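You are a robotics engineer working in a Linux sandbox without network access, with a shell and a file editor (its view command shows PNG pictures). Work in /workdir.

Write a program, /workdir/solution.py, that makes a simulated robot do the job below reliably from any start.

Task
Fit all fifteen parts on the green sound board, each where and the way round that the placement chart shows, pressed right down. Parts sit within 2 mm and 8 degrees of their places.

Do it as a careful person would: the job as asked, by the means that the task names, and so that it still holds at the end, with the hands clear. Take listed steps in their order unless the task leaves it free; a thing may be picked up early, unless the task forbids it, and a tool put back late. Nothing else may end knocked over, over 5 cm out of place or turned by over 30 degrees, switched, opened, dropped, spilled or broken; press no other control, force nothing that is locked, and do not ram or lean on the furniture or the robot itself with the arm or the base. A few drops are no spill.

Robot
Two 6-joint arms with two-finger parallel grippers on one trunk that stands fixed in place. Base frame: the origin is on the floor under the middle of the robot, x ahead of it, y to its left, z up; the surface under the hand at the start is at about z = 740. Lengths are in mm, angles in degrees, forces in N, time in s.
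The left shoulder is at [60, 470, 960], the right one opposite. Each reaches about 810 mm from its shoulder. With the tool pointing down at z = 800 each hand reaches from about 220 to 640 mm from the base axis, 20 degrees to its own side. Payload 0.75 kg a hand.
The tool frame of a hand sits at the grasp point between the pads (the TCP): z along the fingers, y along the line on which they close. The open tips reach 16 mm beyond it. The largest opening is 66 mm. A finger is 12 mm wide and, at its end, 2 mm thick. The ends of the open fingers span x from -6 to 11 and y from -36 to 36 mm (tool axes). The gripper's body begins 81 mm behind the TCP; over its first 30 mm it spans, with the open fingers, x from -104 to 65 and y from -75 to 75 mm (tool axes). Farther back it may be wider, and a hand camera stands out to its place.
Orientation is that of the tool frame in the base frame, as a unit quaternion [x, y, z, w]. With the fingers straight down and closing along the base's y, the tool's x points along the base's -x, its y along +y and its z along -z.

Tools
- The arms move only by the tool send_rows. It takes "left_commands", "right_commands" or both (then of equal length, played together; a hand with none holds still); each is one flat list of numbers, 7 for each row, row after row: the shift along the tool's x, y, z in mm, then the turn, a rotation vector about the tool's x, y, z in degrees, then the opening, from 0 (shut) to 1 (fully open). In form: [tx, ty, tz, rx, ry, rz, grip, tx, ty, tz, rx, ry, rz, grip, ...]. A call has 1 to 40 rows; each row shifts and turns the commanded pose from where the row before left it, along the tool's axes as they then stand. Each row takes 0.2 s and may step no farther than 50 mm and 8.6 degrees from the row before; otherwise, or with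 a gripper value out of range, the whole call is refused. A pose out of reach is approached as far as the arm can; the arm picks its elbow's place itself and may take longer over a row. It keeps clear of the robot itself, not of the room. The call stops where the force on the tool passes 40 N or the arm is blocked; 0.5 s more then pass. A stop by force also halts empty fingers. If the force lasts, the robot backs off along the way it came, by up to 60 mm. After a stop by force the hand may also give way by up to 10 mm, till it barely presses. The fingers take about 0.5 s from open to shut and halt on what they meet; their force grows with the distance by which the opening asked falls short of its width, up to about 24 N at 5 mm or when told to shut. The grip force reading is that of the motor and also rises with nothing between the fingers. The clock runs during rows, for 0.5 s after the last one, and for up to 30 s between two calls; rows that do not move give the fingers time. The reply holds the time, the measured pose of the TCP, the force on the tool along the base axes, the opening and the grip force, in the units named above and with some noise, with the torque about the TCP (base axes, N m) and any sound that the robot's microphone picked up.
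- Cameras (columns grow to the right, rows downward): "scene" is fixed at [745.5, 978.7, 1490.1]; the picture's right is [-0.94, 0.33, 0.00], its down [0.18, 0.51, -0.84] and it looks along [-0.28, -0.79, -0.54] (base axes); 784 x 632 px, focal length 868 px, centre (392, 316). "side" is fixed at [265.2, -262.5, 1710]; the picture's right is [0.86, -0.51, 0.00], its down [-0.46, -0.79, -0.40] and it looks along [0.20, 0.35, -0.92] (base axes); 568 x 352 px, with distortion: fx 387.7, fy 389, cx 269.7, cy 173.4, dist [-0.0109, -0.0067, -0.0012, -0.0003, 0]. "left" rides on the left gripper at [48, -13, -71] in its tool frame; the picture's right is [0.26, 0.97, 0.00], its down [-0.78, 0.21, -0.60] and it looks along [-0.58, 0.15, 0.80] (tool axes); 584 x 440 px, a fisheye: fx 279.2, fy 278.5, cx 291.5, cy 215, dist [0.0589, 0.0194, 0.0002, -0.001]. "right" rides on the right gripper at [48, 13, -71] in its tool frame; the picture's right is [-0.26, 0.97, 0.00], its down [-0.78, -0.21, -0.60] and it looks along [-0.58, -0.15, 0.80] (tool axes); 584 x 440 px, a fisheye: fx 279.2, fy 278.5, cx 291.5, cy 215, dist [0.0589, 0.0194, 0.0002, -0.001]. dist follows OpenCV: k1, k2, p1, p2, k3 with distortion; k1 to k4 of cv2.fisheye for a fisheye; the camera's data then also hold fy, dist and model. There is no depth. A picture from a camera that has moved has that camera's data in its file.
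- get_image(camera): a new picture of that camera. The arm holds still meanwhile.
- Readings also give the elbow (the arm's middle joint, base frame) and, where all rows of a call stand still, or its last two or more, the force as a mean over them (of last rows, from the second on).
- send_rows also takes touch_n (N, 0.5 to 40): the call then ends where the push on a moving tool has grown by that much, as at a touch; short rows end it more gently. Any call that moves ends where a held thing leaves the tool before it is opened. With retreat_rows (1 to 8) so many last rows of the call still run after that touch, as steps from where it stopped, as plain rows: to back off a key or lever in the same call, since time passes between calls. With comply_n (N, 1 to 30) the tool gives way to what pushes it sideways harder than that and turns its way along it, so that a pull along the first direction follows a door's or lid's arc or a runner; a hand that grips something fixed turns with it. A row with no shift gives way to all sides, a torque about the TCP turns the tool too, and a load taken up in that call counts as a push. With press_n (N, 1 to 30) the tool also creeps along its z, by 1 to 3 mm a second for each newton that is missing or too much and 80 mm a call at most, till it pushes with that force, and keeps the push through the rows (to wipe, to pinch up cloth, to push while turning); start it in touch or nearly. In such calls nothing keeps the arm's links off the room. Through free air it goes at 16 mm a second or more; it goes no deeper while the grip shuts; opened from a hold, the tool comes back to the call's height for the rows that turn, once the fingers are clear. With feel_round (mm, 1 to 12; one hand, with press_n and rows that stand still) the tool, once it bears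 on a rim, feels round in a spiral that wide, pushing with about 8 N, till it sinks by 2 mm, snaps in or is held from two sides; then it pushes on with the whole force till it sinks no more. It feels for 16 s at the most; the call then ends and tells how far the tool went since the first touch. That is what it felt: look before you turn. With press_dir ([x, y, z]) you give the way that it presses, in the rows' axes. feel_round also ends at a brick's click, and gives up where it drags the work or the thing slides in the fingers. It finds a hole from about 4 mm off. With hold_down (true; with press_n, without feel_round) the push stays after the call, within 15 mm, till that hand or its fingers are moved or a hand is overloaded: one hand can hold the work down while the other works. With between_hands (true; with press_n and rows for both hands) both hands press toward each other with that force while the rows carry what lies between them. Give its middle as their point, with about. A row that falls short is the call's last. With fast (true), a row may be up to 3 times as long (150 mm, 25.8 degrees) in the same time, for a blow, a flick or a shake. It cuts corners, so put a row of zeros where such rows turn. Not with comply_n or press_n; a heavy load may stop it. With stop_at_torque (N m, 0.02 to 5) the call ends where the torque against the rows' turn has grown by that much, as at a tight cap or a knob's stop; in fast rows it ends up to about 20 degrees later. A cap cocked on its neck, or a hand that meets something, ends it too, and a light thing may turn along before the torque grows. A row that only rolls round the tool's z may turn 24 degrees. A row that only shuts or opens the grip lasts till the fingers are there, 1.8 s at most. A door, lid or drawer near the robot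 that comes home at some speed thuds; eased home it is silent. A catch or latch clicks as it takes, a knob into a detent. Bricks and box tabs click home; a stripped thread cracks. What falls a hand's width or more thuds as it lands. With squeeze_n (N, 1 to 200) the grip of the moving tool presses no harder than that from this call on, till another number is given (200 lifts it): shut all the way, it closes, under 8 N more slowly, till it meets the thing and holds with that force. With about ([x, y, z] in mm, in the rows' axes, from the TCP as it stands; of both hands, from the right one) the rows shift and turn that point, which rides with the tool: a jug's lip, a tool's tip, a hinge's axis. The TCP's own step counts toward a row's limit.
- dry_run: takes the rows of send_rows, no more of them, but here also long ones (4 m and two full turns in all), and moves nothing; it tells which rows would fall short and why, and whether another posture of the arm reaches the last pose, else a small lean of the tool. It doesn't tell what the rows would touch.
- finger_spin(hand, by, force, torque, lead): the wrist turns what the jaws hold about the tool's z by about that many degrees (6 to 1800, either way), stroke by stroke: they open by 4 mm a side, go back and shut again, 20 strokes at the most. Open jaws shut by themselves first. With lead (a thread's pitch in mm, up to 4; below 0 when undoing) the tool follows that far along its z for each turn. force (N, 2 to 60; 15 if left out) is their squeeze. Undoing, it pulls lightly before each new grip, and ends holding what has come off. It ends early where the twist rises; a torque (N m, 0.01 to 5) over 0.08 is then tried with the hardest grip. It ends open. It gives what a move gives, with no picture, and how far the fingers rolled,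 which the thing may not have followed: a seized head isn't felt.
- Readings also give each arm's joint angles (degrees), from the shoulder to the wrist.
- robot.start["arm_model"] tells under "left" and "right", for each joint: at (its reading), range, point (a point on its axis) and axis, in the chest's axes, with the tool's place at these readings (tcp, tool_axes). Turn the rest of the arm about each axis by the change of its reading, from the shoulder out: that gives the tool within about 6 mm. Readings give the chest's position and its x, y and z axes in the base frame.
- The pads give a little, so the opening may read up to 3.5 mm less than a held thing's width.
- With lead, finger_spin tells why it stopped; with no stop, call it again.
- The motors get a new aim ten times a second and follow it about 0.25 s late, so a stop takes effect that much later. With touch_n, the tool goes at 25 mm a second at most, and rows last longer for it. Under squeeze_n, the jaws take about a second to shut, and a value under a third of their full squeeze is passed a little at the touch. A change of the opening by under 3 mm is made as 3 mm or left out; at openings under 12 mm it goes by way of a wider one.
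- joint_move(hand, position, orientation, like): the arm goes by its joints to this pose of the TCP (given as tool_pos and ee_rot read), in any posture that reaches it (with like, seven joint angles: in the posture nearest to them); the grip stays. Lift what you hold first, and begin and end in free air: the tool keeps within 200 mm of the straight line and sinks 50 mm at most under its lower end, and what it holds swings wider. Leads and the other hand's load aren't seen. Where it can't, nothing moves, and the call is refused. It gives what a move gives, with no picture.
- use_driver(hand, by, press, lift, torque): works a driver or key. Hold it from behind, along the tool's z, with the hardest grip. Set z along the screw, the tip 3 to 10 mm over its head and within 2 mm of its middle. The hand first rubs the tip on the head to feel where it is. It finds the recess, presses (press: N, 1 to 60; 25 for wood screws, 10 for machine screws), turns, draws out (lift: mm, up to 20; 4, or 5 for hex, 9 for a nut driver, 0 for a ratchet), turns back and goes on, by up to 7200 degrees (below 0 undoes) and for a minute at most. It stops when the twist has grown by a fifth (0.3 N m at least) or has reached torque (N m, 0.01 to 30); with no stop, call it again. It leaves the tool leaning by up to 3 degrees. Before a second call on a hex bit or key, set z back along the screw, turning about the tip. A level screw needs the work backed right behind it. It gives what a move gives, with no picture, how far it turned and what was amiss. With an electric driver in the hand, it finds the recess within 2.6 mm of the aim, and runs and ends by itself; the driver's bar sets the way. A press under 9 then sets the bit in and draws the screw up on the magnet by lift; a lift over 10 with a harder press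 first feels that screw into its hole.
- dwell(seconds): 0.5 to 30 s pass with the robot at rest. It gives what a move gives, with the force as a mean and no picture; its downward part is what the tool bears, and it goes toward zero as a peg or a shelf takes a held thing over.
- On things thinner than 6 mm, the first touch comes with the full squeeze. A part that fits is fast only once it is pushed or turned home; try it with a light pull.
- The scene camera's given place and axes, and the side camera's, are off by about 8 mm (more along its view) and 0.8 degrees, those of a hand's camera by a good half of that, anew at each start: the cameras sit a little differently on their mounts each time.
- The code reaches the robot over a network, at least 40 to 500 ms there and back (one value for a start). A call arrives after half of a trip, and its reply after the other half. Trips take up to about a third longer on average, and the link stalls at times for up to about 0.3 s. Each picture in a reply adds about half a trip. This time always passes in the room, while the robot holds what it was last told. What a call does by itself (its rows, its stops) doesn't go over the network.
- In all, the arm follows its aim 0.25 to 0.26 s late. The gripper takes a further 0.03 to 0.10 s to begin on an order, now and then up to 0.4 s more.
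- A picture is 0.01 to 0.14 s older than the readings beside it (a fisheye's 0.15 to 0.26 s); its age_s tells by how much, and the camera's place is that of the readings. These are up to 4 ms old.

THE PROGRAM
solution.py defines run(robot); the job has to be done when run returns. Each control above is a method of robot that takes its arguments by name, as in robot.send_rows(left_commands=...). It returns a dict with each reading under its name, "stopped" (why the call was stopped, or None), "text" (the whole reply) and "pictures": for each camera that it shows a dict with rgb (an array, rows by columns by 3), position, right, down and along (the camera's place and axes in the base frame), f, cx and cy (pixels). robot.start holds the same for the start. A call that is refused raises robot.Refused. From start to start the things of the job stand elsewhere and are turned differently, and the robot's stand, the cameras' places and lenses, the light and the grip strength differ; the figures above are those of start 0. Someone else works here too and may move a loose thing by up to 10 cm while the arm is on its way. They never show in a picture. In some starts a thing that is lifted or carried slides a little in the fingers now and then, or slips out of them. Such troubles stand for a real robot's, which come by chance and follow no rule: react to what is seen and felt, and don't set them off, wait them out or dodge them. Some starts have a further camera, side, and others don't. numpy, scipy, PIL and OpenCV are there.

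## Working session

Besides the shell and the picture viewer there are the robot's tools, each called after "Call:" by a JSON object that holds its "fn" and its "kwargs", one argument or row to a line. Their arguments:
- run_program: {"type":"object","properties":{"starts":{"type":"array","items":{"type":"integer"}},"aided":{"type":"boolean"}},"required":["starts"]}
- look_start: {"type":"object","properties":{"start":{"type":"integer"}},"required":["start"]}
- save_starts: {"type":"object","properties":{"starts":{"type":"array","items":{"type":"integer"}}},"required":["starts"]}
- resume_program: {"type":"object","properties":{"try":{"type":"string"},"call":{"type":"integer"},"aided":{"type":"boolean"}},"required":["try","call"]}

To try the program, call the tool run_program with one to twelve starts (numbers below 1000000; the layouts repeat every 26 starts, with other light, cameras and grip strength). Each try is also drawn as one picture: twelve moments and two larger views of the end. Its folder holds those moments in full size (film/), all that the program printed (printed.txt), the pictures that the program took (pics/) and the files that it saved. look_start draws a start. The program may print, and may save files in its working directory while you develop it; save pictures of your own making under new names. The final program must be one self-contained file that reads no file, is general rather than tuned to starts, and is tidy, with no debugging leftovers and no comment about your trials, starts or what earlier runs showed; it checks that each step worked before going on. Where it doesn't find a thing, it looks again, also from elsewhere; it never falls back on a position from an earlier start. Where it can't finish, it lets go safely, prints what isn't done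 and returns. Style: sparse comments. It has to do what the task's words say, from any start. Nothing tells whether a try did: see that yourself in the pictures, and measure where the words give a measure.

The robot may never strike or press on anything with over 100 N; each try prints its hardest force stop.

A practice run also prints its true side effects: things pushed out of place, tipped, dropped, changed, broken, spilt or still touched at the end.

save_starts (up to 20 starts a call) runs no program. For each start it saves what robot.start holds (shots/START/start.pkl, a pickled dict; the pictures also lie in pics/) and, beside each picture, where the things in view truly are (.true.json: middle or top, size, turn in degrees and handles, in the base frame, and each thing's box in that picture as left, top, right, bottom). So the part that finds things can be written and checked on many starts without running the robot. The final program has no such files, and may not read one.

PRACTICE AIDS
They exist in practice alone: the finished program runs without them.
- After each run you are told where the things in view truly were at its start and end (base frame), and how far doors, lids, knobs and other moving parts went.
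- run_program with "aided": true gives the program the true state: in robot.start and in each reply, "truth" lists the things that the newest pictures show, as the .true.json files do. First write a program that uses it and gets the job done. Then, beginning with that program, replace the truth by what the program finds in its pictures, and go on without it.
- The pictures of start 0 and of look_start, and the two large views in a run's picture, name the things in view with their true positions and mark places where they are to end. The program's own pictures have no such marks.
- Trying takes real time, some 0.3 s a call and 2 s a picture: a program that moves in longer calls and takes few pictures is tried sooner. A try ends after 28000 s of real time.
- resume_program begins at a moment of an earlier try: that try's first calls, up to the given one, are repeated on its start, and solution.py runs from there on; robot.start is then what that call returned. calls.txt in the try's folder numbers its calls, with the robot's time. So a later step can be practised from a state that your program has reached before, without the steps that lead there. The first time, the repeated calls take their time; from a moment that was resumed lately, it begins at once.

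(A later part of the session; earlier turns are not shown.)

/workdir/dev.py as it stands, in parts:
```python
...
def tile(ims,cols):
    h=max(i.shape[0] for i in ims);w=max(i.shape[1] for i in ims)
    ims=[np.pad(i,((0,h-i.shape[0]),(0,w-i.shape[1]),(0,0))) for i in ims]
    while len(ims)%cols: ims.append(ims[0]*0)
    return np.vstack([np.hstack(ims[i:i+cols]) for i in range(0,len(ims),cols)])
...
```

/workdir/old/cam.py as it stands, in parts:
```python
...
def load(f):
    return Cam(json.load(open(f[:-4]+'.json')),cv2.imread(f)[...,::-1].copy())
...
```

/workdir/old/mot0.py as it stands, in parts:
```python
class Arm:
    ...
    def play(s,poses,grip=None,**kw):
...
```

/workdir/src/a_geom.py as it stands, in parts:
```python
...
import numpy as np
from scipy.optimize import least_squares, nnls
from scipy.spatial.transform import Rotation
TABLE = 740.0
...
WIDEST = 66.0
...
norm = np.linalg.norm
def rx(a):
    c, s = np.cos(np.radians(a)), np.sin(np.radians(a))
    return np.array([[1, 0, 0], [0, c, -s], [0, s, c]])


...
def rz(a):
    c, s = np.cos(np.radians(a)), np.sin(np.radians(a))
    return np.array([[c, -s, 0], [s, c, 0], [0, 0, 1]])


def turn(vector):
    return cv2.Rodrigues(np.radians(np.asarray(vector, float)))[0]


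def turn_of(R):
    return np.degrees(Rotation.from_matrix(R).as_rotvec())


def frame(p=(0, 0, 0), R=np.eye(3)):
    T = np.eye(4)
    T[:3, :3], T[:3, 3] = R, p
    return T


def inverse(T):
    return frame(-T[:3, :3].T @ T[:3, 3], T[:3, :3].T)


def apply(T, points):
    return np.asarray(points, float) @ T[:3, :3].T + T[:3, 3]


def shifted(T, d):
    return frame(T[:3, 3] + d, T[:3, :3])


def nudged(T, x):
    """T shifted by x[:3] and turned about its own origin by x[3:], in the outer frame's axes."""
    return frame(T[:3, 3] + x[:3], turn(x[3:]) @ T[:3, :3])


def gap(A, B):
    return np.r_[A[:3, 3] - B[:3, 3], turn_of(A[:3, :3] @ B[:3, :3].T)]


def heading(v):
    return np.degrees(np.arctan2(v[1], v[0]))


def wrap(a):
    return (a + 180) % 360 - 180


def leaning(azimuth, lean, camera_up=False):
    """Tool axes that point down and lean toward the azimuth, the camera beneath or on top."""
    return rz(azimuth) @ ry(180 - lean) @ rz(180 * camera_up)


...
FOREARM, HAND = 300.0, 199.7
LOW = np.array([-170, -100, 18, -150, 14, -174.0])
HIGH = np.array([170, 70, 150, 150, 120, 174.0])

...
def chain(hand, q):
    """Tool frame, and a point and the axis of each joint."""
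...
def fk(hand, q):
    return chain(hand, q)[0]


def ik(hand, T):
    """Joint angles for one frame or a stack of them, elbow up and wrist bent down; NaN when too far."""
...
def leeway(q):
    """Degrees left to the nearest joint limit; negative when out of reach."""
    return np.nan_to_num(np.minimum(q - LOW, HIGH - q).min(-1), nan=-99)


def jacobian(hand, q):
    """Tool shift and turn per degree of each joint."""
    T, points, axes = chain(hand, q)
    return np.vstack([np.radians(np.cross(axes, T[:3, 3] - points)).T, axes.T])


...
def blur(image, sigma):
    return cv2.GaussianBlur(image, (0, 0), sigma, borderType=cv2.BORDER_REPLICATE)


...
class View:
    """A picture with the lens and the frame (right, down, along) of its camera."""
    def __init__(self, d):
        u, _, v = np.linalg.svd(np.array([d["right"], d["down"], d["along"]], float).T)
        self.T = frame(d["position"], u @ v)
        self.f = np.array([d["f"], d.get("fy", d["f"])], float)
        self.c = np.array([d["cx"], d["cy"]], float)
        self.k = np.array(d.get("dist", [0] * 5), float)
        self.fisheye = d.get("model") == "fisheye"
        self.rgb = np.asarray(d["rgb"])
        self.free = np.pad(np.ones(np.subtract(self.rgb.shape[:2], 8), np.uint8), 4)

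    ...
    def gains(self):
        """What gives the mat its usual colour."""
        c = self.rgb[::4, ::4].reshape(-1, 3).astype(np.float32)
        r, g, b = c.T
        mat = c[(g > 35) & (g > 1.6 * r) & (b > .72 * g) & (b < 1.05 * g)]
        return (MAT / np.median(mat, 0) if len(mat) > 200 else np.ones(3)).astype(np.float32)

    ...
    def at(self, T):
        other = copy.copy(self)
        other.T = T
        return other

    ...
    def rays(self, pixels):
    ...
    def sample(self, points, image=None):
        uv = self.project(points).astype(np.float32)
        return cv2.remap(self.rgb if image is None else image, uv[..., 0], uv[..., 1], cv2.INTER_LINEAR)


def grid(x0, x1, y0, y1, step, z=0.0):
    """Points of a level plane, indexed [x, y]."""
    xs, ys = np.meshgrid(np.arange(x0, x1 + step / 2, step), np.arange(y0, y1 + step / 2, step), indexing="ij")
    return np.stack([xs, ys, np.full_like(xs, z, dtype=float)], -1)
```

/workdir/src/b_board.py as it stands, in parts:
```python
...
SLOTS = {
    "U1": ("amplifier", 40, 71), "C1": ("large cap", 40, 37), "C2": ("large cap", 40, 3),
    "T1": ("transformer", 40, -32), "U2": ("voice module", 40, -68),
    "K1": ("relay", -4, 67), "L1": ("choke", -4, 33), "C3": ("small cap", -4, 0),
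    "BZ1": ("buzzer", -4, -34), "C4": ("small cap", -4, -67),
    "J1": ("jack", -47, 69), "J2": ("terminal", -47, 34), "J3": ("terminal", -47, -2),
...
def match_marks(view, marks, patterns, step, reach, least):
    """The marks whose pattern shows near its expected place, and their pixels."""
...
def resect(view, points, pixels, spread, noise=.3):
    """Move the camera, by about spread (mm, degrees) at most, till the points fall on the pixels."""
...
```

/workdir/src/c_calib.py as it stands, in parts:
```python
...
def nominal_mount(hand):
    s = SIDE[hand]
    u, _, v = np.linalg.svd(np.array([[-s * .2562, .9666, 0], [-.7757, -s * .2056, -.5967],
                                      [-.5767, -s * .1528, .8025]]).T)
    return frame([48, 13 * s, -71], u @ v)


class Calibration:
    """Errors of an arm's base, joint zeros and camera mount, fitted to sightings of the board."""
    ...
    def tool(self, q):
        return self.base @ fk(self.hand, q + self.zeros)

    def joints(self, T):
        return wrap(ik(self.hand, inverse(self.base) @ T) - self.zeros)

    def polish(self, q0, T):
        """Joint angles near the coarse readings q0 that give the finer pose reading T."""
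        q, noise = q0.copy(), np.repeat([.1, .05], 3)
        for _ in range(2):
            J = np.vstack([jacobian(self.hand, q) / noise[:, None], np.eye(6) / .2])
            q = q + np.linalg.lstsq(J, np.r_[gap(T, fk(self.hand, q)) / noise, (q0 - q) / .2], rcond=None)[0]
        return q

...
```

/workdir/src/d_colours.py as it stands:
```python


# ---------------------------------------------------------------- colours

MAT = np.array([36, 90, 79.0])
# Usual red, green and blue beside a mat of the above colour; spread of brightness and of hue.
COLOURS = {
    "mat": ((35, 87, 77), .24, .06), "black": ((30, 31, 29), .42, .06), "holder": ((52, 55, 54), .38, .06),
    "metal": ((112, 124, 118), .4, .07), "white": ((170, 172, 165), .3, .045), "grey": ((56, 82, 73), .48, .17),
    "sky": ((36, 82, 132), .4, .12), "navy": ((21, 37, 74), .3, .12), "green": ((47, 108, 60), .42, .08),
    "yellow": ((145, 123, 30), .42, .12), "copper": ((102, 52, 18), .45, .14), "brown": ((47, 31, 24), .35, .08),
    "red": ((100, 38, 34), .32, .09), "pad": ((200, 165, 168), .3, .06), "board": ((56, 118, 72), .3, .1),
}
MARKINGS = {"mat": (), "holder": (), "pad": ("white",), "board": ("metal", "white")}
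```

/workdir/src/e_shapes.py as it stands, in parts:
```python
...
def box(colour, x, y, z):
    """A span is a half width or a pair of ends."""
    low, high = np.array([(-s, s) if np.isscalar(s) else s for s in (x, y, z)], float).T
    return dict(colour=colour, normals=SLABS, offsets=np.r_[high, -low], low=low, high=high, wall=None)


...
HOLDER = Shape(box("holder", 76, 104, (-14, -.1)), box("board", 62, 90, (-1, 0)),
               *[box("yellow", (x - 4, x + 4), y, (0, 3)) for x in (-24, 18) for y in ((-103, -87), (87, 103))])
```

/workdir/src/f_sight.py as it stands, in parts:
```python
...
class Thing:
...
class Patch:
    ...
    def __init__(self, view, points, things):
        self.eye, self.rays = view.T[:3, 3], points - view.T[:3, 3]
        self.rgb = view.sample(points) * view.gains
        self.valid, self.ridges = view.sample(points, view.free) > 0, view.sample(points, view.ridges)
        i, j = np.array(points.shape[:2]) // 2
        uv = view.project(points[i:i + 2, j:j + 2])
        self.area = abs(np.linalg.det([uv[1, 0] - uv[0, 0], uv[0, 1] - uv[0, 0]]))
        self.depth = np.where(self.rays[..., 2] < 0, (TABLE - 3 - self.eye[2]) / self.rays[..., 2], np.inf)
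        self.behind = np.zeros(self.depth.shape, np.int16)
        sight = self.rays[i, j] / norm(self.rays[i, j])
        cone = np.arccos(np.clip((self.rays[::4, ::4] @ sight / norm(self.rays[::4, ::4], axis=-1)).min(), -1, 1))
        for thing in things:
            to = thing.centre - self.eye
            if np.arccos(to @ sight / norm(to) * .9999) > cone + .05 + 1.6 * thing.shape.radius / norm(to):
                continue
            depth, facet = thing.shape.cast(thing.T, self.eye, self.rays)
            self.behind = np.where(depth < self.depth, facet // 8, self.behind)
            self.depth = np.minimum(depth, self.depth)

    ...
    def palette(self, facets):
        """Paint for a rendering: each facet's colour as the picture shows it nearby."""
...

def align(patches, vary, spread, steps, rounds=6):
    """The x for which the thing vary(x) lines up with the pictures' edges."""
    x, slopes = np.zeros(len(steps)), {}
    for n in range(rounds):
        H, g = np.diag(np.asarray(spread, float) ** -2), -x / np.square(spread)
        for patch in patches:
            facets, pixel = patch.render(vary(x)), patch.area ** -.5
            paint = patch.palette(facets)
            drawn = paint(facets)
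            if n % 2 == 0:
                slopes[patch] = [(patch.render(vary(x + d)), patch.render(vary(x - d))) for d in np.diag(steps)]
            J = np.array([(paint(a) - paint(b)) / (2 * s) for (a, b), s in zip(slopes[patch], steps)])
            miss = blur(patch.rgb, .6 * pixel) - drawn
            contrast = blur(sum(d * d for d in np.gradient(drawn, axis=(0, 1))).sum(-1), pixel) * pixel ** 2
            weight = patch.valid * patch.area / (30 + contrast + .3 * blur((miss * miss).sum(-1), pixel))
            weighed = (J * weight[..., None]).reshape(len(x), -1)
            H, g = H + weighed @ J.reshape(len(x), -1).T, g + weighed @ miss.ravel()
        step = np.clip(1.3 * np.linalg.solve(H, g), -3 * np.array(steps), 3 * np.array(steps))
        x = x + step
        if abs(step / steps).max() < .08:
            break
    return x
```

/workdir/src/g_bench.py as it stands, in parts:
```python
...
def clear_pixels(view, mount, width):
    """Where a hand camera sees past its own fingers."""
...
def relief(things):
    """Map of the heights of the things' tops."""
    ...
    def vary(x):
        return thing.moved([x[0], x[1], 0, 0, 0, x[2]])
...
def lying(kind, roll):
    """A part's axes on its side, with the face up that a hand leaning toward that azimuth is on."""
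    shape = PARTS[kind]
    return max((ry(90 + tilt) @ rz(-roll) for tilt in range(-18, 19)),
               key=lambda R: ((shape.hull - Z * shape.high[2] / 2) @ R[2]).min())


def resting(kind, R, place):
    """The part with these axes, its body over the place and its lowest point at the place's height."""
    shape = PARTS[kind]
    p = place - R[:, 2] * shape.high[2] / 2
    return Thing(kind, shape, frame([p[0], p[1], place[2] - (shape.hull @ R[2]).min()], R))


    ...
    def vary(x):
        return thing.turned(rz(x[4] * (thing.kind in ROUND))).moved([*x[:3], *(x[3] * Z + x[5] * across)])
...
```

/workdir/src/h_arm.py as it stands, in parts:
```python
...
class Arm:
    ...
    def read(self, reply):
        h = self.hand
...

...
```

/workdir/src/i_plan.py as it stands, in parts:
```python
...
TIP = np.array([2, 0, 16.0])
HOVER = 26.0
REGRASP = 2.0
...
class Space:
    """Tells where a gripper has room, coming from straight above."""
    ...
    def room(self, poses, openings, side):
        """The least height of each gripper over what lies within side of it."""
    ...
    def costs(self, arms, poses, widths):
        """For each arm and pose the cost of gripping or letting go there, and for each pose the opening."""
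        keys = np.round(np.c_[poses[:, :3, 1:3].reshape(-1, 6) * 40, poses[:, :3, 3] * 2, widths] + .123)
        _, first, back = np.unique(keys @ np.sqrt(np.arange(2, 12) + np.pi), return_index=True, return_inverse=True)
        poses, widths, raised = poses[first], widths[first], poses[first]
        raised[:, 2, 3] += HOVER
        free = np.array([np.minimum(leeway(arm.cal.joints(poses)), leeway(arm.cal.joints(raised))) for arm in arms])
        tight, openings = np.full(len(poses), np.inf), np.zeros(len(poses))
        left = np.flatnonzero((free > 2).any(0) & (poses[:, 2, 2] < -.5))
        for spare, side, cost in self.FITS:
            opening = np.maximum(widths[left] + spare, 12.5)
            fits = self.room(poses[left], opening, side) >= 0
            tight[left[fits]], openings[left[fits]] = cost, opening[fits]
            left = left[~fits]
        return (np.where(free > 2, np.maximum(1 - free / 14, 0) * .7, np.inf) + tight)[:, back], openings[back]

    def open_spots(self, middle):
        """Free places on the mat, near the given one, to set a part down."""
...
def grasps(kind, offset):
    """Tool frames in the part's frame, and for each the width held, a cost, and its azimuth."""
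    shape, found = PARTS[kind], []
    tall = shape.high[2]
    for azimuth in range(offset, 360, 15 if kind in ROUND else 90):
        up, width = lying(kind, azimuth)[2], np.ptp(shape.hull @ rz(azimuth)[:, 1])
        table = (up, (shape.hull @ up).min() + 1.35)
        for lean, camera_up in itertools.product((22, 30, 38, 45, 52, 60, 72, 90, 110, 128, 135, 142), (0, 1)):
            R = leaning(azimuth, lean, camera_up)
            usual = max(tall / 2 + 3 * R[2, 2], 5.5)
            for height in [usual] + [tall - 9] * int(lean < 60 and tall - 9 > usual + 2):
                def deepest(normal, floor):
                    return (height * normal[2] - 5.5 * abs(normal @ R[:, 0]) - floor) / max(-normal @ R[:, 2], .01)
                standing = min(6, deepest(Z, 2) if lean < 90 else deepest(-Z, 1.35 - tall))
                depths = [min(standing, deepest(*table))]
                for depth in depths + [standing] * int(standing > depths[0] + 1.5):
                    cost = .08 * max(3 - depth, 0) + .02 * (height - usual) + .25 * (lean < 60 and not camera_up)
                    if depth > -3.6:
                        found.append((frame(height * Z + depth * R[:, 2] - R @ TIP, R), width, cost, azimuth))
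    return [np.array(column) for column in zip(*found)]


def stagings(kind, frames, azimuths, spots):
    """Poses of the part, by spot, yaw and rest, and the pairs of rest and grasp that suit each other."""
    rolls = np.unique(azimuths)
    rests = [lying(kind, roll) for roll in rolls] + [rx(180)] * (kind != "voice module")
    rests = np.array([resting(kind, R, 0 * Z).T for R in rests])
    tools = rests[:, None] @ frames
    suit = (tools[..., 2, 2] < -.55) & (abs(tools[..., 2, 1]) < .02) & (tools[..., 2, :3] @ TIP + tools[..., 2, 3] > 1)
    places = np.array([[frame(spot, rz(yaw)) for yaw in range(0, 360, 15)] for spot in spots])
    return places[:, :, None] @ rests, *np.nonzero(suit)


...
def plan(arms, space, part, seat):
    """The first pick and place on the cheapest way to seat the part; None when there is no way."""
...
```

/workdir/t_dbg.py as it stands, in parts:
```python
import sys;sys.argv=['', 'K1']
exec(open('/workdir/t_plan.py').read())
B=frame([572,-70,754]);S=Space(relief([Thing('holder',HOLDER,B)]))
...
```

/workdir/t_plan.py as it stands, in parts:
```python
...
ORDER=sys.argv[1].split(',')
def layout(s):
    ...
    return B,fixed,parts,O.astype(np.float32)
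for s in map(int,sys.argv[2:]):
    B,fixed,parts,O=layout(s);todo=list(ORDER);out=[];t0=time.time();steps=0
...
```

```bash
cd /workdir && python - <<'EOF'
s=open('src/i_plan.py').read()
s=s.replace('int(lean < 60 and tall - 9 > usual + 2)','int(lean < 65 and tall - 9 > usual + 2)')
a=s.index('def stagings')
s=s[:a]+'''def loose_grasps(part):
    """Like grasps, but askew, end to end or tilted: good only for moving a lying part into the open."""
    hull, middle = apply(part.T, part.shape.hull), apply(part.T, Z * part.shape.high[2] / 2)
    round_, found = part.kind in ROUND, []
    for skew, lean, camera_up in itertools.product(range(0, 360, 15), (0, 14, 28, 40, 50), (0, 1)):
        azimuth, off = heading(part.T[:3, 2]) + skew, abs(wrap(2 * skew)) / 2
        if round_ and 30 < off < 75:
            continue
        for tilt in (0, -12, 12, -24, 24) if round_ and off <= 15 else (0, -10, 10):
            R = turn(tilt * rz(azimuth)[:, 0]) @ leaning(azimuth, lean, camera_up)
            across = (hull - middle) @ R[:, 1]
            width, centre = np.ptp(across), middle + R[:, 1] * (across.max() + across.min()) / 2
            droop = 5.5 * abs(R[2, 0]) + (width / 2 + 4) * abs(R[2, 1])
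            deep = min((centre[2] - droop - hull[:, 2].min() - 1.35) / -R[2, 2], 5)
            shallow = 1.5 if round_ or off > 45 else min(1.5, (centre[2] - hull[:, 2].max() + 5) / -R[2, 2])
            for depth, shift in itertools.product({deep, min(deep, shallow)}, (0, -3.5, 3.5)):
                if depth > (0 if round_ and off < 45 else -2.5):
                    tip = centre + depth * R[:, 2] + shift * rz(azimuth)[:, 0]
                    cost = min(off, 90 - off) / 25 + .6 * (off > 45) + abs(tilt) / (50 if round_ else 14)
                    found.append((inverse(part.T) @ frame(tip - R @ TIP, R), width,
                                  cost + abs(shift) / 8 + .08 * max(3 - depth, 0)))
    return [np.array(column) for column in zip(*found)]


Step = collections.namedtuple("Step", "cost arm grasp opening goal release last")


class Route:
    """The cheapest way to seat a part, with stops on the mat to take it anew where needed."""

    def __init__(self, arms, space, part, seat):
        self.arms, self.space, self.part = arms, space, part
        roll = int(heading(-part.T[2, :3]) + 360.5) % 15 if part.kind in ROUND else 0
        self.frames, self.widths, self.fees, self.azimuths = grasps(part.kind, roll)
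        pick, self.openings = space.costs(arms, part.T @ self.frames, self.widths)
        self.pick = pick + self.fees + 2 * abs((part.T @ self.frames)[:, 2, 1])
        self.seats = np.array([seat] + [seat @ frame(R=rz(180))] * (part.kind in EITHER_WAY))
        self.spots = space.open_spots([370, seat[1, 3] / 3, TABLE])

    def first_step(self):
        """None when there is no way."""
        steps = [self.cheapest(self.pick, self.frames, self.openings, self.seats, self.widths, 0, True)]
        if steps[0].cost > REGRASP and self.spots:
            poses, values = self.stops()
            steps += [self.by_way_of(poses[:, :, r], values[..., r], self.pick, self.frames, self.openings, self.widths)
                      for r in range(poses.shape[2]) if np.isfinite(values[..., r]).any()]
            if self.pick.min() > .7 and abs(self.part.T[2, 2]) < .7:
                r = (poses[0, 0, :, 2, :3] @ self.part.T[2, :3]).argmax()
                frames, widths, fees = loose_grasps(self.part)
                pick, openings = self.space.costs(self.arms, self.part.T @ frames, widths)
                steps.append(self.by_way_of(poses[:, :, r], values[..., r], pick + fees + .3, frames, openings, widths, .45))
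        best = min(steps, key=lambda step: step.cost)
        return best if np.isfinite(best.cost) else None

    def cheapest(self, pick, frames, openings, goals, widths, onward, last):
        tools = goals[:, None] @ frames
        put, releases = self.space.costs(self.arms, tools.reshape(-1, 4, 4), np.tile(widths, len(goals)))
        total = pick[:, None] + put.reshape(-1, *tools.shape[:2]) + np.reshape(onward, (-1, 1))
        a, k, g = np.unravel_index(total.argmin(), total.shape)
        return Step(total.min(), self.arms[a], frames[g], openings[g], goals[k], releases[k * len(frames) + g], last)

    def by_way_of(self, poses, values, pick, frames, openings, widths, tilt=.02):
        tools = poses[0, 0] @ frames
        suited = np.flatnonzero(np.isfinite(pick).any(0) & (tools[:, 2, 2] < -.55) & (abs(tools[:, 2, 1]) < tilt))
        g = suited[np.argsort(pick[:, suited].min(0))[:16]]
        if not len(g):
            return Step(np.inf, *[None] * 6)
        return self.cheapest(pick[:, g], frames[g], openings[g], poses.reshape(-1, 4, 4), widths[g], values + REGRASP, False)

    def stops(self):
        """Poses on the mat by spot, yaw and rest, and what it costs to seat the part from each."""
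        kind, frames, arms = self.part.kind, self.frames, self.arms
        rests = [lying(kind, roll) for roll in np.unique(self.azimuths)] + [rx(180)] * (kind != "voice module")
        rests = np.array([resting(kind, R, 0 * Z).T for R in rests])
        tools = rests[:, None] @ frames
        rest, grasp = np.nonzero((tools[..., 2, 2] < -.55) & (abs(tools[..., 2, 1]) < .02))
        poses = np.array([[frame(spot, rz(yaw)) for yaw in range(0, 360, 15)] for spot in self.spots])[:, :, None] @ rests
        tools = poses[:, :, rest] @ frames[grasp]
        hold = self.space.costs(arms, tools.reshape(-1, 4, 4), np.tile(self.widths[grasp], len(self.spots) * 24))[0]
        hold = hold.reshape(len(arms), *tools.shape[:3])
        onward = np.min([self.space.costs(arms, T @ frames, self.widths)[0] for T in self.seats], 0)
        for _ in range(3):
            taken = (hold + self.fees[grasp] + onward[:, None, None, grasp]).min(0)
            values = np.stack([taken[..., rest == r].min(-1, initial=np.inf) for r in range(len(rests))], -1)
            # A part seldom lands just as meant, so its neighbours in yaw count too.
            values = .7 * values + .15 * sum(np.minimum(np.roll(values, k, 1), values + 2) for k in (-1, 1))
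            values += .03 * np.arange(len(self.spots))[:, None, None]
            np.minimum.at(onward.T, grasp, (hold + values[..., rest] + REGRASP).min((1, 2)).T)
        return poses, values
'''
open('src/i_plan.py','w').write(s)
s=open('t_plan.py').read()
a=s.index('for s in map(int')
s=s[:a]+'''def plan(space,p,seat): return Route(arms,space,p,seat).first_step()
for s in map(int,sys.argv[2:]):
    B,fixed,parts,O=layout(s);todo=list(ORDER);out=[];t0=time.time();steps=0
    seats={n:Thing(k,PARTS[k],B@frame([x,y,0])) for n,(k,x,y) in SLOTS.items()}
    def pl(p,name,extra=()): return plan(Space(np.maximum(O,relief(fixed+[q for q in parts if q is not p]+list(extra)))),p,seats[name].T)
    def regret(name):
        r=0
        for p in parts:
            if p.kind==SLOTS[name][0]:
                a,b=pl(p,name),pl(p,name,[t for n,t in seats.items() if n!=name])
                if a: r=max(r,min(b.cost-a.cost,6) if b else 6)
        return r
    todo.sort(key=lambda n:-int(regret(n)/.8));t1=time.time()
    while todo:
        for name in todo:
            opts=[(st,p) for p in parts if p.kind==SLOTS[name][0] for st in [pl(p,name)] if st]
            if opts: break
        else: break
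        st,p=min(opts,key=lambda o:o[0].cost);txt=f'{name}:{st.cost:.1f}'
        for n in range(6):
            T=p.T@st.grasp;txt+=st.arm.hand[0] if abs(st.grasp[2,1])<.01 and abs(T[2,1])<.02 else st.arm.hand[0].upper();steps+=1;p.T=st.goal
            if st.last: break
            st=pl(p,name)
            if not st: txt+='!!';break
        parts.remove(p);fixed.append(p);todo.remove(name)
        if n>0 and (txt!=txt[:3]+txt[3:].lower() or n>2 or not st) or st.cost>1.2: out.append(txt)
    print(s,'LEFT' if todo else 'ok',[(n,[(p.centre-B[:3,3]).round().tolist() for p in parts if p.kind==SLOTS[n][0]]) for n in todo] or '',steps,f'{t1-t0:.0f}+{time.time()-t1:.0f}s',' '.join(out),flush=True)
'''
open('t_plan.py','w').write(s)
EOF
export OMP_NUM_THREADS=1; O=C1,T1,U1,C2,U2,L1,K1,C3,BZ1,C4,J2,J1,J3,C5,VR1; timeout 560 python t_plan.py $O 1 2 5 4 6 7 10 > /tmp/a.txt 2>&1 & timeout 560 python t_plan.py $O 22 9 14 11 12 15 18 > /tmp/b.txt 2>&1; wait; cat /tmp/a.txt /tmp/b.txt
```

```text
1 ok  26 28+16s VR1:5.4Rr J2:6.6lllr J3:6.8rllr
2 ok  32 48+26s C3:4.3Lr BZ1:3.1Rr C4:4.6Lr J2:6.8llll J3:7.2lllr
5 LEFT [('U1', [[-186.0, -95.0, -7.0]]), ('K1', [[-145.0, 47.0, -6.0]])] 27 50+32s L1:3.8Rr VR1:3.5Rr
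4 LEFT [('J3', [[111.0, 91.0, -8.0]])] 23 26+17s C4:3.6Rr C5:4.1Rr
6 ok  26 29+15s C4:3.6Rr J3:7.7rllr VR1:3.3Rr
7 ok  28 22+13s C5:5.3Rr K1:3.1Lr J1:3.7Rr J3:7.5lrlr
10 LEFT [('U1', [[99.0, -26.0, -7.0]]), ('J3', [[122.0, 243.0, -5.0]])] 26 34+24s C1:7.6Llrl C4:4.9Lr J2:8.6Rllr
22 ok  29 30+18s U1:6.1rrrr C2:3.2Rr
9 LEFT [('J1', [[155.0, -150.0, -9.0]]), ('VR1', [[6.0, 120.0, -7.0]])] 27 36+25s C2:6.9Rrlr T1:1.5r
14 LEFT [('C2', [[100.0, -183.0, -5.0]])] 32 53+42s L1:3.2Rl K1:5.9Ll C3:6.4lrrr C4:3.6Rr J1:7.8Rlrl C5:1.4r
11 ok  30 39+20s VR1:5.8Rr J3:7.2rllr U1:7.6Rrrr J1:4.4Rr
12 LEFT [('U1', [[95.0, 30.0, -7.0]])] 27 31+24s BZ1:1.2l C3:1.8r J3:7.6Lllr
15 ok  28 17+10s L1:3.7Rl J2:6.5lrrl J3:6.6lllr
18 LEFT [('L1', [[184.0, -205.0, -6.0]])] 29 31+17s C2:5.5Rr C4:3.4Rr J3:6.6lllr C5:3.9Rr
```

```bash
cd /workdir && cat > t_dbg.py <<'EOF'
import sys;sys.argv=['', 'K1']
exec(open('/workdir/t_plan.py').read())
for s,k,at in ((4,'terminal',(111,91)),(10,'amplifier',(99,-26)),(10,'terminal',(122,243)),(9,'jack',(155,-150)),(9,'volume',(6,120)),(14,'large cap',(100,-183)),(12,'amplifier',(95,30)),(18,'choke',(184,-205)),(5,'relay',(-145,47))):
    B,fixed,parts,O=layout(s);p=min([p for p in parts if p.kind==k],key=lambda p:norm((p.centre-B[:3,3])[:2]-at))
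    G,w,fee=loose_grasps(p);T=p.T@G;free=np.array([leeway(a.cal.joints(T)) for a in arms]).max(0);ok=free>2
    print(s,k,round(heading(p.T[:3,2])),len(G),ok.sum(),end=' ')
    for nm,H in (('fixed',relief(fixed)),('chart',O)):
        if ok.any():
            r=Space(H).room(T[ok],w[ok]+3.5,1);i=np.flatnonzero(ok)[r.argmax()];print(nm,r.max().round(1),(r>=0).sum(),'az',round(heading(T[i,:3,2])),'lean',round(np.degrees(np.arccos(-T[i,2,2]))),end='; ')
    G,w,fee,az=grasps(k,0);print(np.isfinite(Space(relief(fixed)).costs(arms,p.T@G,w)[0]).sum())
B=frame([572,-70,754]);S=Space(relief([Thing('holder',HOLDER,B)]))
G,w,fee,az=grasps('relay',0);T=B@frame([-4,67,0])@G
for i in np.flatnonzero(az==0)[:24:2]: print(round(np.degrees(np.arccos(-G[i,2,2]))),[a.cal.joints(T[i]).round() for a in arms],S.room(T[i:i+1],w[i]+5,2))
EOF
python t_dbg.py
```

```text
4 terminal 102 3036 8 fixed -4.2 0 az 57 lean 50; chart 1.8 5 az 57 lean 50; 0
10 amplifier -135 1896 53 fixed -1.1 0 az 57 lean 41; chart 0.5 47 az 33 lean 30; 0
10 terminal 89 2772 615 fixed 4.1 498 az -31 lean 14; chart 4.1 504 az -31 lean 14; 0
9 jack -174 2688 130 fixed 2.2 94 az 6 lean 28; chart -31.2 0 az -6 lean 41; 5
9 volume 57 2868 177 fixed -0.7 0 az 60 lean 41; chart 1.7 156 az 30 lean 41; 0
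14 large cap -179 2628 291 fixed -3.3 0 az 1 lean 28; chart 4.1 261 az -14 lean 28; 0
12 amplifier 50 1896 14 fixed -6.4 0 az -52 lean 41; chart 0.5 8 az -52 lean 41; 0
18 choke 60 2220 81 fixed 1.8 59 az 30 lean 40; chart -61.6 0 az 46 lean 41; 0
5 relay -143 2712 1865 fixed 5.2 1714 az -83 lean 0; chart 5.2 1724 az -83 lean 0; 7
22 [array([nan, nan, nan, nan, nan, nan]), array([nan, nan, nan, nan, nan, nan])] [1.]
30 [array([nan, nan, nan, nan, nan, nan]), array([nan, nan, nan, nan, nan, nan])] [1.]
38 [array([ 51.,  80.,  15., -33.,  64.,  61.]), array([ 51.,  74.,  26., -34.,  59.,  64.])] [1.]
45 [array([ 53.,  72.,  34., -45.,  53.,  74.]), array([ 53.,  70.,  38., -46.,  51.,  76.])] [1.]
52 [array([ 54.,  70.,  41., -58.,  49.,  86.]), array([ 54.,  69.,  44., -59.,  48.,  88.])] [1.]
60 [array([ 56.,  71.,  45., -72.,  49., 100.]), array([ 55.,  69.,  48., -73.,  48., 102.])] [1.]
72 [array([ 57.,  74.,  47., -90.,  53., 116.]), array([ 57.,  73.,  50., -91.,  53., 118.])] [-16.49]
90 [array([  58.,   86.,   35., -108.,   63.,  126.]), array([  57.,   84.,   39., -109.,   63.,  128.])] [-46.]
110 [array([nan, nan, nan, nan, nan, nan]), array([nan, nan, nan, nan, nan, nan])] [-95.8]
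128 [array([nan, nan, nan, nan, nan, nan]), array([nan, nan, nan, nan, nan, nan])] [-147.55]
135 [array([nan, nan, nan, nan, nan, nan]), array([nan, nan, nan, nan, nan, nan])] [-163.38]
142 [array([nan, nan, nan, nan, nan, nan]), array([nan, nan, nan, nan, nan, nan])] [-176.42]
```

```bash
cd /workdir && python - <<'EOF'
import pickle
d=pickle.load(open('shots/5/start.pkl','rb'))
for h in ('left','right'):
    m=d['arm_model'][h]
    print(h,[(j['at'],j['range']) for j in m['joints']] if 'joints' in m else m)
EOF
grep -n "HIGH\|LIM" old/*.py | head -8
```

```text
left {'at': [50.54, 8.8, 0.01, 79.14, -0.01, 93.06, 50.34], 'range': [[-175.0, 175.0], [-104.0, 70.0], [0.0, 0.0], [2.0, 178.0], [-175.0, 175.0], [-105.0, 126.0], [-175.0, 175.0]], 'point': [[60.0, 470.0, -48.0], [60.0, 470.0, 0.0], [60.0, 470.0, 0.0], [126.6, 389.1, 287.3], [253.6, 234.8, 294.5], [317.1, 157.7, 298.1], [316.0, 159.1, 193.4]], 'axis': [[0.0, 0.0, -1.0], [0.772, 0.6356, 0.0], [0.0, 0.0, 0.0], [0.772, 0.6356, 0.0], [-0.6352, 0.7715, -0.0359], [0.772, 0.6356, 0.0003], [0.0109, -0.0137, 0.9998]], 'slides': [False, False, False, False, False, False, False], 'tcp': [315.0, 160.4, 98.4], 'tool_axes': [[-0.9999, 0.0025, 0.0102], [0.0027, 0.9999, 0.0137], [-0.0101, 0.0137, -0.9999]]}
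right {'at': [60.61, 16.61, 0.0, 66.3, 0.08, 98.05, 60.22], 'range': [[-175.0, 175.0], [-104.0, 70.0], [0.0, 0.0], [2.0, 178.0], [-175.0, 175.0], [-105.0, 126.0], [-175.0, 175.0]], 'point': [[60.0, -470.0, -48.1], [60.0, -470.0, 0.0], [60.0, -470.0, 0.0], [130.1, -345.5, 270.5], [227.5, -172.6, 295.1], [276.2, -86.2, 307.5], [275.2, -87.6, 202.8]], 'axis': [[0.0, 0.0, 1.0], [-0.8713, 0.4907, 0.0], [0.0, 0.0, 0.0], [-0.8713, 0.4907, 0.0], [0.487, 0.8647, 0.1234], [-0.8714, 0.4906, 0.0014], [-0.0095, -0.0139, -0.9999]], 'slides': [False, False, False, False, False, False, False], 'tcp': [274.4, -88.9, 107.8], 'tool_axes': [[-0.9999, -0.0061, 0.0087], [-0.0062, 0.9999, -0.0139], [-0.0087, -0.0139, -0.9999]]}
old/e13.py:50:            if q is None or (q<LOW+4).any() or (q>HIGH-4).any() or q[4]<15 or q[2]<18 or T[2,3]<835 or T[0,3]>b[0]+70:continue
```

```bash
cd /workdir
python - <<'EOF'
s=open('src/a_geom.py').read()
s=s.replace('LOW = np.array([-170, -100, 18, -150, 14, -174.0])','LOW = np.array([-170, -100, 17, -150, 6, -173.0])').replace('HIGH = np.array([170, 70, 150, 150, 120, 174.0])','HIGH = np.array([170, 70, 150, 150, 120, 173.0])')
s=s.replace('least_squares, nnls','least_squares')
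s=s.replace("        self.rgb = np.asarray(d[\"rgb\"])\n","        self.rgb, self.slack = np.asarray(d[\"rgb\"]), .6\n")
open('src/a_geom.py','w').write(s)
s=open('src/i_plan.py').read()
s=s.replace('HOVER = 26.0','HOVER = 45.0').replace('(free > 2).any(0)','(free > .8).any(0)').replace('np.where(free > 2, np.maximum(1 - free / 14, 0) * .7, np.inf)','np.where(free > .8, np.maximum(1 - free / 12, 0) ** 2 * 1.3, np.inf)')
s=s.replace('''            shallow = 1.5 if round_ or off > 45 else min(1.5, (centre[2] - hull[:, 2].max() + 5) / -R[2, 2])
            for depth, shift in itertools.product({deep, min(deep, shallow)}, (0, -3.5, 3.5)):
                if depth > (0 if round_ and off < 45 else -2.5):''','''            shallow = 1 if round_ or off > 45 else (centre[2] - 5.5 * abs(R[2, 0]) - hull[:, 2].max() + 7) / -R[2, 2]
            for depth, shift in itertools.product({deep, min(deep, shallow, 1)}, (0, -4, 4, 8)[:3 + (np.ptp(hull @ rz(azimuth)[:, 0]) > 27)]):
                if depth > (-.5 if round_ and off < 45 else -9):''')
open('src/i_plan.py','w').write(s)

s=open('src/f_sight.py').read()
s=s.replace('''        self.depth = np.where(self.rays[..., 2] < 0, (TABLE - 3 - self.eye[2]) / self.rays[..., 2], np.inf)
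''','''        self.strides, self.slack = np.array([points[i + 1, j], points[i, j + 1]]) - points[i, j], view.slack
        self.depth = np.full(points.shape[:2], np.inf)
''')
a=s.index('def align(patches')
s=s[:a]+'''def align(patches, vary, spread, steps, rounds=6):
    """The x for which the thing vary(x) lines up with the pictures' edges; each picture may shift by its slack."""
    n, slopes = len(steps), {}
    spread = np.r_[spread, [p.slack / norm(stride) for p in patches for stride in p.strides]]
    x, steps = np.zeros(len(spread)), np.r_[steps, np.ones(2 * len(patches))]
    for turn_number in range(rounds):
        H, g = np.diag(spread ** -2), -x / spread ** 2
        for k, patch in enumerate(patches):
            own = np.r_[:n, n + 2 * k, n + 2 * k + 1]

            def render(dx):
                thing = vary(x[:n] + dx)
                return patch.render(thing.at(shifted(thing.T, x[own[n:]] @ patch.strides)))
            facets, pixel = render(0), patch.area ** -.5
            paint = patch.palette(facets)
            drawn = paint(facets)
            if turn_number % 2 == 0:
                slopes[k] = [(render(d), render(-d)) for d in np.diag(steps[:n])]
            edges = np.array(np.gradient(drawn, axis=(0, 1)))
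            J = np.concatenate([[(paint(a) - paint(b)) / (2 * s) for (a, b), s in zip(slopes[k], steps)], -edges])
            miss = blur(patch.rgb, .6 * pixel) - drawn
            contrast = blur((edges * edges).sum((0, 3)), pixel) * pixel ** 2
            weight = patch.valid * patch.area / (30 + contrast + .3 * blur((miss * miss).sum(-1), pixel))
            weighed = (J * weight[..., None]).reshape(n + 2, -1) * .25
            H[np.ix_(own, own)] += weighed @ J.reshape(n + 2, -1).T
            g[own] += weighed @ miss.ravel()
        step = np.clip(1.3 * np.linalg.solve(H, g), -3 * steps, 3 * steps)
        x = x + step
        if abs(step / steps).max() < .08:
            break
    return x[:n]
'''
open('src/f_sight.py','w').write(s)
s=open('src/d_colours.py').read()
s=s.replace('"board": ("metal", "white")}','"board": ("metal", "white"), "brass": ("metal",)}').replace('''"board": ((56, 118, 72), .3, .1),
''','''"board": ((56, 118, 72), .3, .1),
    "brass": ((130, 105, 45), .45, .18),
''')
open('src/d_colours.py','w').write(s)
s=open('src/e_shapes.py').read()
s=s.replace('box("yellow", (x - 4','box("brass", (x - 4');open('src/e_shapes.py','w').write(s)

s=open('src/b_board.py').read()
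s+='''

class Atlas:
    """The board's printed marks, as seen while it was bare."""

    def __init__(self, views):
        points = grid(-61, 61, -89, 89, .25)
        layers = [np.where(v.sample(points, v.free), v.sample(points)[..., 0] * v.gains[0], np.nan)
                  for v in sorted(views, key=lambda v: norm(v.T[:3, 3]))[:10]]
        image = np.ma.median(np.ma.masked_invalid(layers), 0).filled(0).astype(np.float32)
        corners = cv2.goodFeaturesToTrack(np.log(image[14:-14, 14:-14] + 20), 260, .02, 18, blockSize=11)
        spots = corners[:, 0, ::-1].astype(int) + 14
        self.marks = points[spots[:, 0], spots[:, 1]]
        self.patterns = [image[i - 14:i + 15, j - 14:j + 15] for i, j in spots]

    def correct(self, view):
        """The view, given in the board's frame, put right by the marks that it shows."""
        for reach in (3, 1):
            marks, pixels = match_marks(view, self.marks, self.patterns, .25, reach, .78)
            if len(marks) >= 4:
                view = resect(view, marks, pixels, (1.5, .25))
        return view
'''
open('src/b_board.py','w').write(s)
EOF
cat > src/h_arm.py <<'EOF'


# ---------------------------------------------------------------- an arm

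class Setback(Exception):
    """A step did not work; the arm is where the step left it."""


class Arm:
    """Moves by joint angles, allowing for the joints' sag, play and give."""

    PLAY = np.array([.125, .85, .32, .1, .19, .13])
    SAG = np.array([0, -.45, .1, 0, 0, 0])
    STIFFNESS = np.array([43, 265, 227, 30, 37, 10.0])
    REST = np.array([0, -10, 100, 0, 85, 0.0])

    def __init__(self, robot, hand):
        self.robot, self.hand, self.cal = robot, hand, Calibration(hand)
        self.opening, self.snapped = WIDEST, False
        self.read(robot.start)
        self.aim, self.slack = self.q.copy(), np.zeros(6)
        camera = fk(hand, self.q) @ nominal_mount(hand)
        self.camera_bias = np.array(robot.start["pictures"][hand]["position"]) - camera[:3, 3]

    def read(self, reply):
        h = self.hand
        T = frame(reply[h + "_tool_pos"], Rotation.from_quat(reply[h + "_ee_rot"]).as_matrix())
        self.q = self.cal.polish(np.array(reply[h + "_joint angles"])[[0, 1, 3, 4, 5, 6]], T)
        self.width = reply[h + "_width"]
        self.snapped |= "snap" in reply.get("text", "")

    @property
    def pose(self):
        return self.cal.tool(self.q)

    def rows_to(self, aim, pace):
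        count = int(abs(aim - self.aim).max() / 12) + 1
        while True:
            poses = [fk(self.hand, q) for q in np.linspace(self.aim, aim, count + 1)]
            steps = [inverse(a) @ b for a, b in zip(poses, poses[1:])]
            rows = [np.r_[s[:3, 3], turn_of(s[:3, :3]), self.opening / WIDEST] for s in steps]
            excess = max(max(norm(r[:3]) / pace, norm(r[3:6]) / 8.5) for r in rows)
            if excess <= 1:
                return rows
            count = int(count * excess) + 1

    def send(self, aims, pace=48, rest=0):
        rows = []
        for aim in aims:
            rows += self.rows_to(aim, pace)
            self.aim = aim
        rows += [np.r_[np.zeros(6), self.opening / WIDEST]] * rest
        for i in range(0, len(rows), 40):
            reply = self.robot.send_rows(**{self.hand + "_commands": np.ravel(rows[i:i + 40]).round(5).tolist()})
            self.read(reply)
            if reply["stopped"]:
                self.aim, self.slack = self.q.copy(), np.zeros(6)
                raise Setback(f"the {self.hand} arm stopped: {reply['stopped']}")

    def grip(self, opening):
        self.opening = min(opening, WIDEST)
        self.send([], rest=3)

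    def follow(self, path, pace=48, rest=3):
        """Go through these joint angles, each joint led by as much as it trails now."""
        if leeway(np.array(path)).min() < -2:
            raise Setback(f"out of the {self.hand} arm's reach")
        aims, last, lead = [], self.q, self.aim - self.q - self.slack
        for q in path:
            self.slack = np.where(abs(q - last) > .1, np.sign(q - last) * self.PLAY, self.slack)
            aims.append(q + lead + self.slack)
            last = q
        self.send(aims, pace, rest)
        if abs(self.q - last).max() < 2.5:
            self.aim = self.q + self.SAG + self.slack

    def straight(self, T, pace=12, rest=3):
        start = self.pose
        way = gap(T, start)
        shares = np.linspace(0, 1, int(norm(way[:3]) / 12) + 2)[1:]
        self.follow([self.cal.joints(nudged(start, way * share)) for share in shares], pace, rest)

    def glide(self, shift):
        """A small shift, ordered as a pure translation that also takes up the joints' play."""
        per_mm = np.linalg.solve(jacobian(self.hand, self.aim), np.eye(6)[:, :3])
        effect = self.cal.base[:3, :3] @ jacobian(self.hand, self.q + self.cal.zeros)[:3]
        order, before = np.zeros(3), self.q
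        for _ in range(150):
            wound = self.slack + per_mm @ order
            miss = shift - effect @ (wound - np.clip(wound, -.9 * self.PLAY, .9 * self.PLAY)
                                     - self.slack + np.clip(self.slack, -.9 * self.PLAY, .9 * self.PLAY))
            if norm(miss) < .12:
                break
            order += .5 * miss
        aim = ik(self.hand, shifted(fk(self.hand, self.aim), order))
        if np.isnan(aim).any():
            raise Setback(f"out of the {self.hand} arm's reach")
        self.slack = np.clip(self.slack + aim - self.aim, -self.PLAY, self.PLAY)
        self.send([aim], rest=2)
        return self.q - before

    def lower(self, point, target):
        """Bring a point of the tool down on the target in ever smaller steps; the height left when it stalls."""
        lost = 0
        for _ in range(14):
            miss = target - apply(self.pose, point)
            if miss[2] > -.35 or lost > 3.5:
                break
            drop = min(-miss[2], max(-.42 * miss[2], .9))
            self.glide(np.r_[.65 * miss[:2], -drop])
            lost = max(lost + drop - (target - apply(self.pose, point))[2] + miss[2], 0)
        return (apply(self.pose, point) - target)[2]

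    def push(self, point, target, forces):
        """Push down with each force in turn while the point is kept over the target; yields how deep it is."""
        start, lead, aside = self.pose, self.aim - self.q, np.zeros(3)
        try:
            for force in forces:
                here = apply(self.pose, point)
                aside = np.clip(aside + .55 * (target - here) * [1, 1, 0], -5, 5)
                q = self.cal.joints(shifted(start, np.r_[target[:2], here[2]] + aside - apply(start, point)))
                if np.isnan(q).any():
                    raise Setback(f"out of the {self.hand} arm's reach")
                give = np.degrees(np.degrees(jacobian(self.hand, q)[2]) / 1000 * -force / self.STIFFNESS)
                self.send([np.minimum(q + lead + give, HIGH)], rest=2)
                yield (target - apply(self.pose, point))[2]
        finally:
            if abs(self.aim - self.q).max() > 0:
                self.send([self.q + lead], rest=1)

    def look(self):
        view = View(self.robot.get_image(camera=self.hand)["pictures"][self.hand])
        read = shifted(view.T, -self.camera_bias) @ inverse(nominal_mount(self.hand))
        self.q = self.cal.polish(self.q, read)
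        view.T, view.free = self.pose @ self.cal.mount, clear_pixels(view, self.cal.mount, self.width)
        return view
EOF
cat > t_show.py <<'EOF'
exec(open('/workdir/dev.py').read())
from scipy.spatial import cKDTree
def body(hand,q,w):
    T,P,_=chain(hand,q);g=apply(T,Space.POINTS+w*Space.SPREAD)
    return np.vstack([g,np.linspace(P[2],P[3],10)])
M=nominal_mount('left');res=[]
rng=np.random.default_rng(0)
for k in range(6000):
    P=np.array([rng.uniform(300,400),rng.uniform(-80,40),rng.uniform(870,930)]).round(-1);az,ln=rng.integers(8,20)*5,rng.integers(8,17)*5
    H=frame(P,leaning(az,ln));qh=ik('right',H)
    if leeway(qh)<12: continue
    part=P+H[:3,2]*18
    a,l,up=rng.integers(-22,-6)*5,rng.integers(6,18)*5,1;R=leaning(a,l,up);d=R@M[:3,:3]@[0,-.36,1];d/=norm(d);dist=rng.choice([125,135,145])
    O=frame(part-d*dist-R@M[:3,3],R);qo=ik('left',O)
    if leeway(qo)<12 or not -.45<d@H[:3,2]<-.15 or d[2]>-.6: continue
    ob=cKDTree(body('left',qo,66));m=99
    for roll in range(-150,151,30):
        q=qh.copy();q[5]=roll;m=min(m,ob.query(body('right',q,26))[0].min())
    res.append((m,dist,P,az,ln,O[:3,3].round(),a,l,d,qh,qo))
for dist in (125,135,145):
    for r in sorted([r for r in res if r[1]==dist],key=lambda r:-r[0])[:2]: print(*r)
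EOF
python t_show.py
```

```text
35.70843590631683 125 [340. -10. 920.] 90 75 [328.  53. 933.] -80 55 [ 0.04 -0.63 -0.78] [  43.65   27.42  111.8   115.66   50.84 -142.45] [ 46.83  12.13 118.07  90.59  26.62  68.8 ]
35.378253397586995 125 [350. -80. 910.] 80 75 [345. -16. 923.] -85 55 [-0.02 -0.63 -0.78] [  37.95   21.81  126.29  126.12   53.22 -153.78] [ 50.02  23.99 101.16  80.04  28.48  79.43]
42.67889791336629 135 [350. -40. 900.] 90 70 [337.  31. 914.] -80 60 [ 0.05 -0.69 -0.72] [  39.88   26.81  114.02  109.2    49.78 -140.6 ] [ 47.36  18.62 116.16 108.77  29.56  50.9 ]
42.48208335437747 135 [380. -70. 880.] 95 65 [361.   1. 888.] -75 65 [ 0.12 -0.74 -0.66] [  33.2    30.25  108.27   92.93   53.11 -133.13] [ 49.22  27.61 111.29 130.55  31.25  33.44]
49.83618496696641 145 [330. -40. 920.] 95 80 [312.  32. 955.] -75 50 [ 0.07 -0.55 -0.83] [  39.19   28.01  115.83  112.91   62.18 -146.51] [ 53.87   9.4  113.53  61.33  18.35 105.99]
49.57747572204826 145 [380. -40. 890.] 95 65 [360.  38. 904.] -75 65 [ 0.12 -0.74 -0.66] [  36.64   31.09  103.8    92.68   50.58 -128.67] [ 45.48  21.62 117.91 126.1   33.55  35.35]
```

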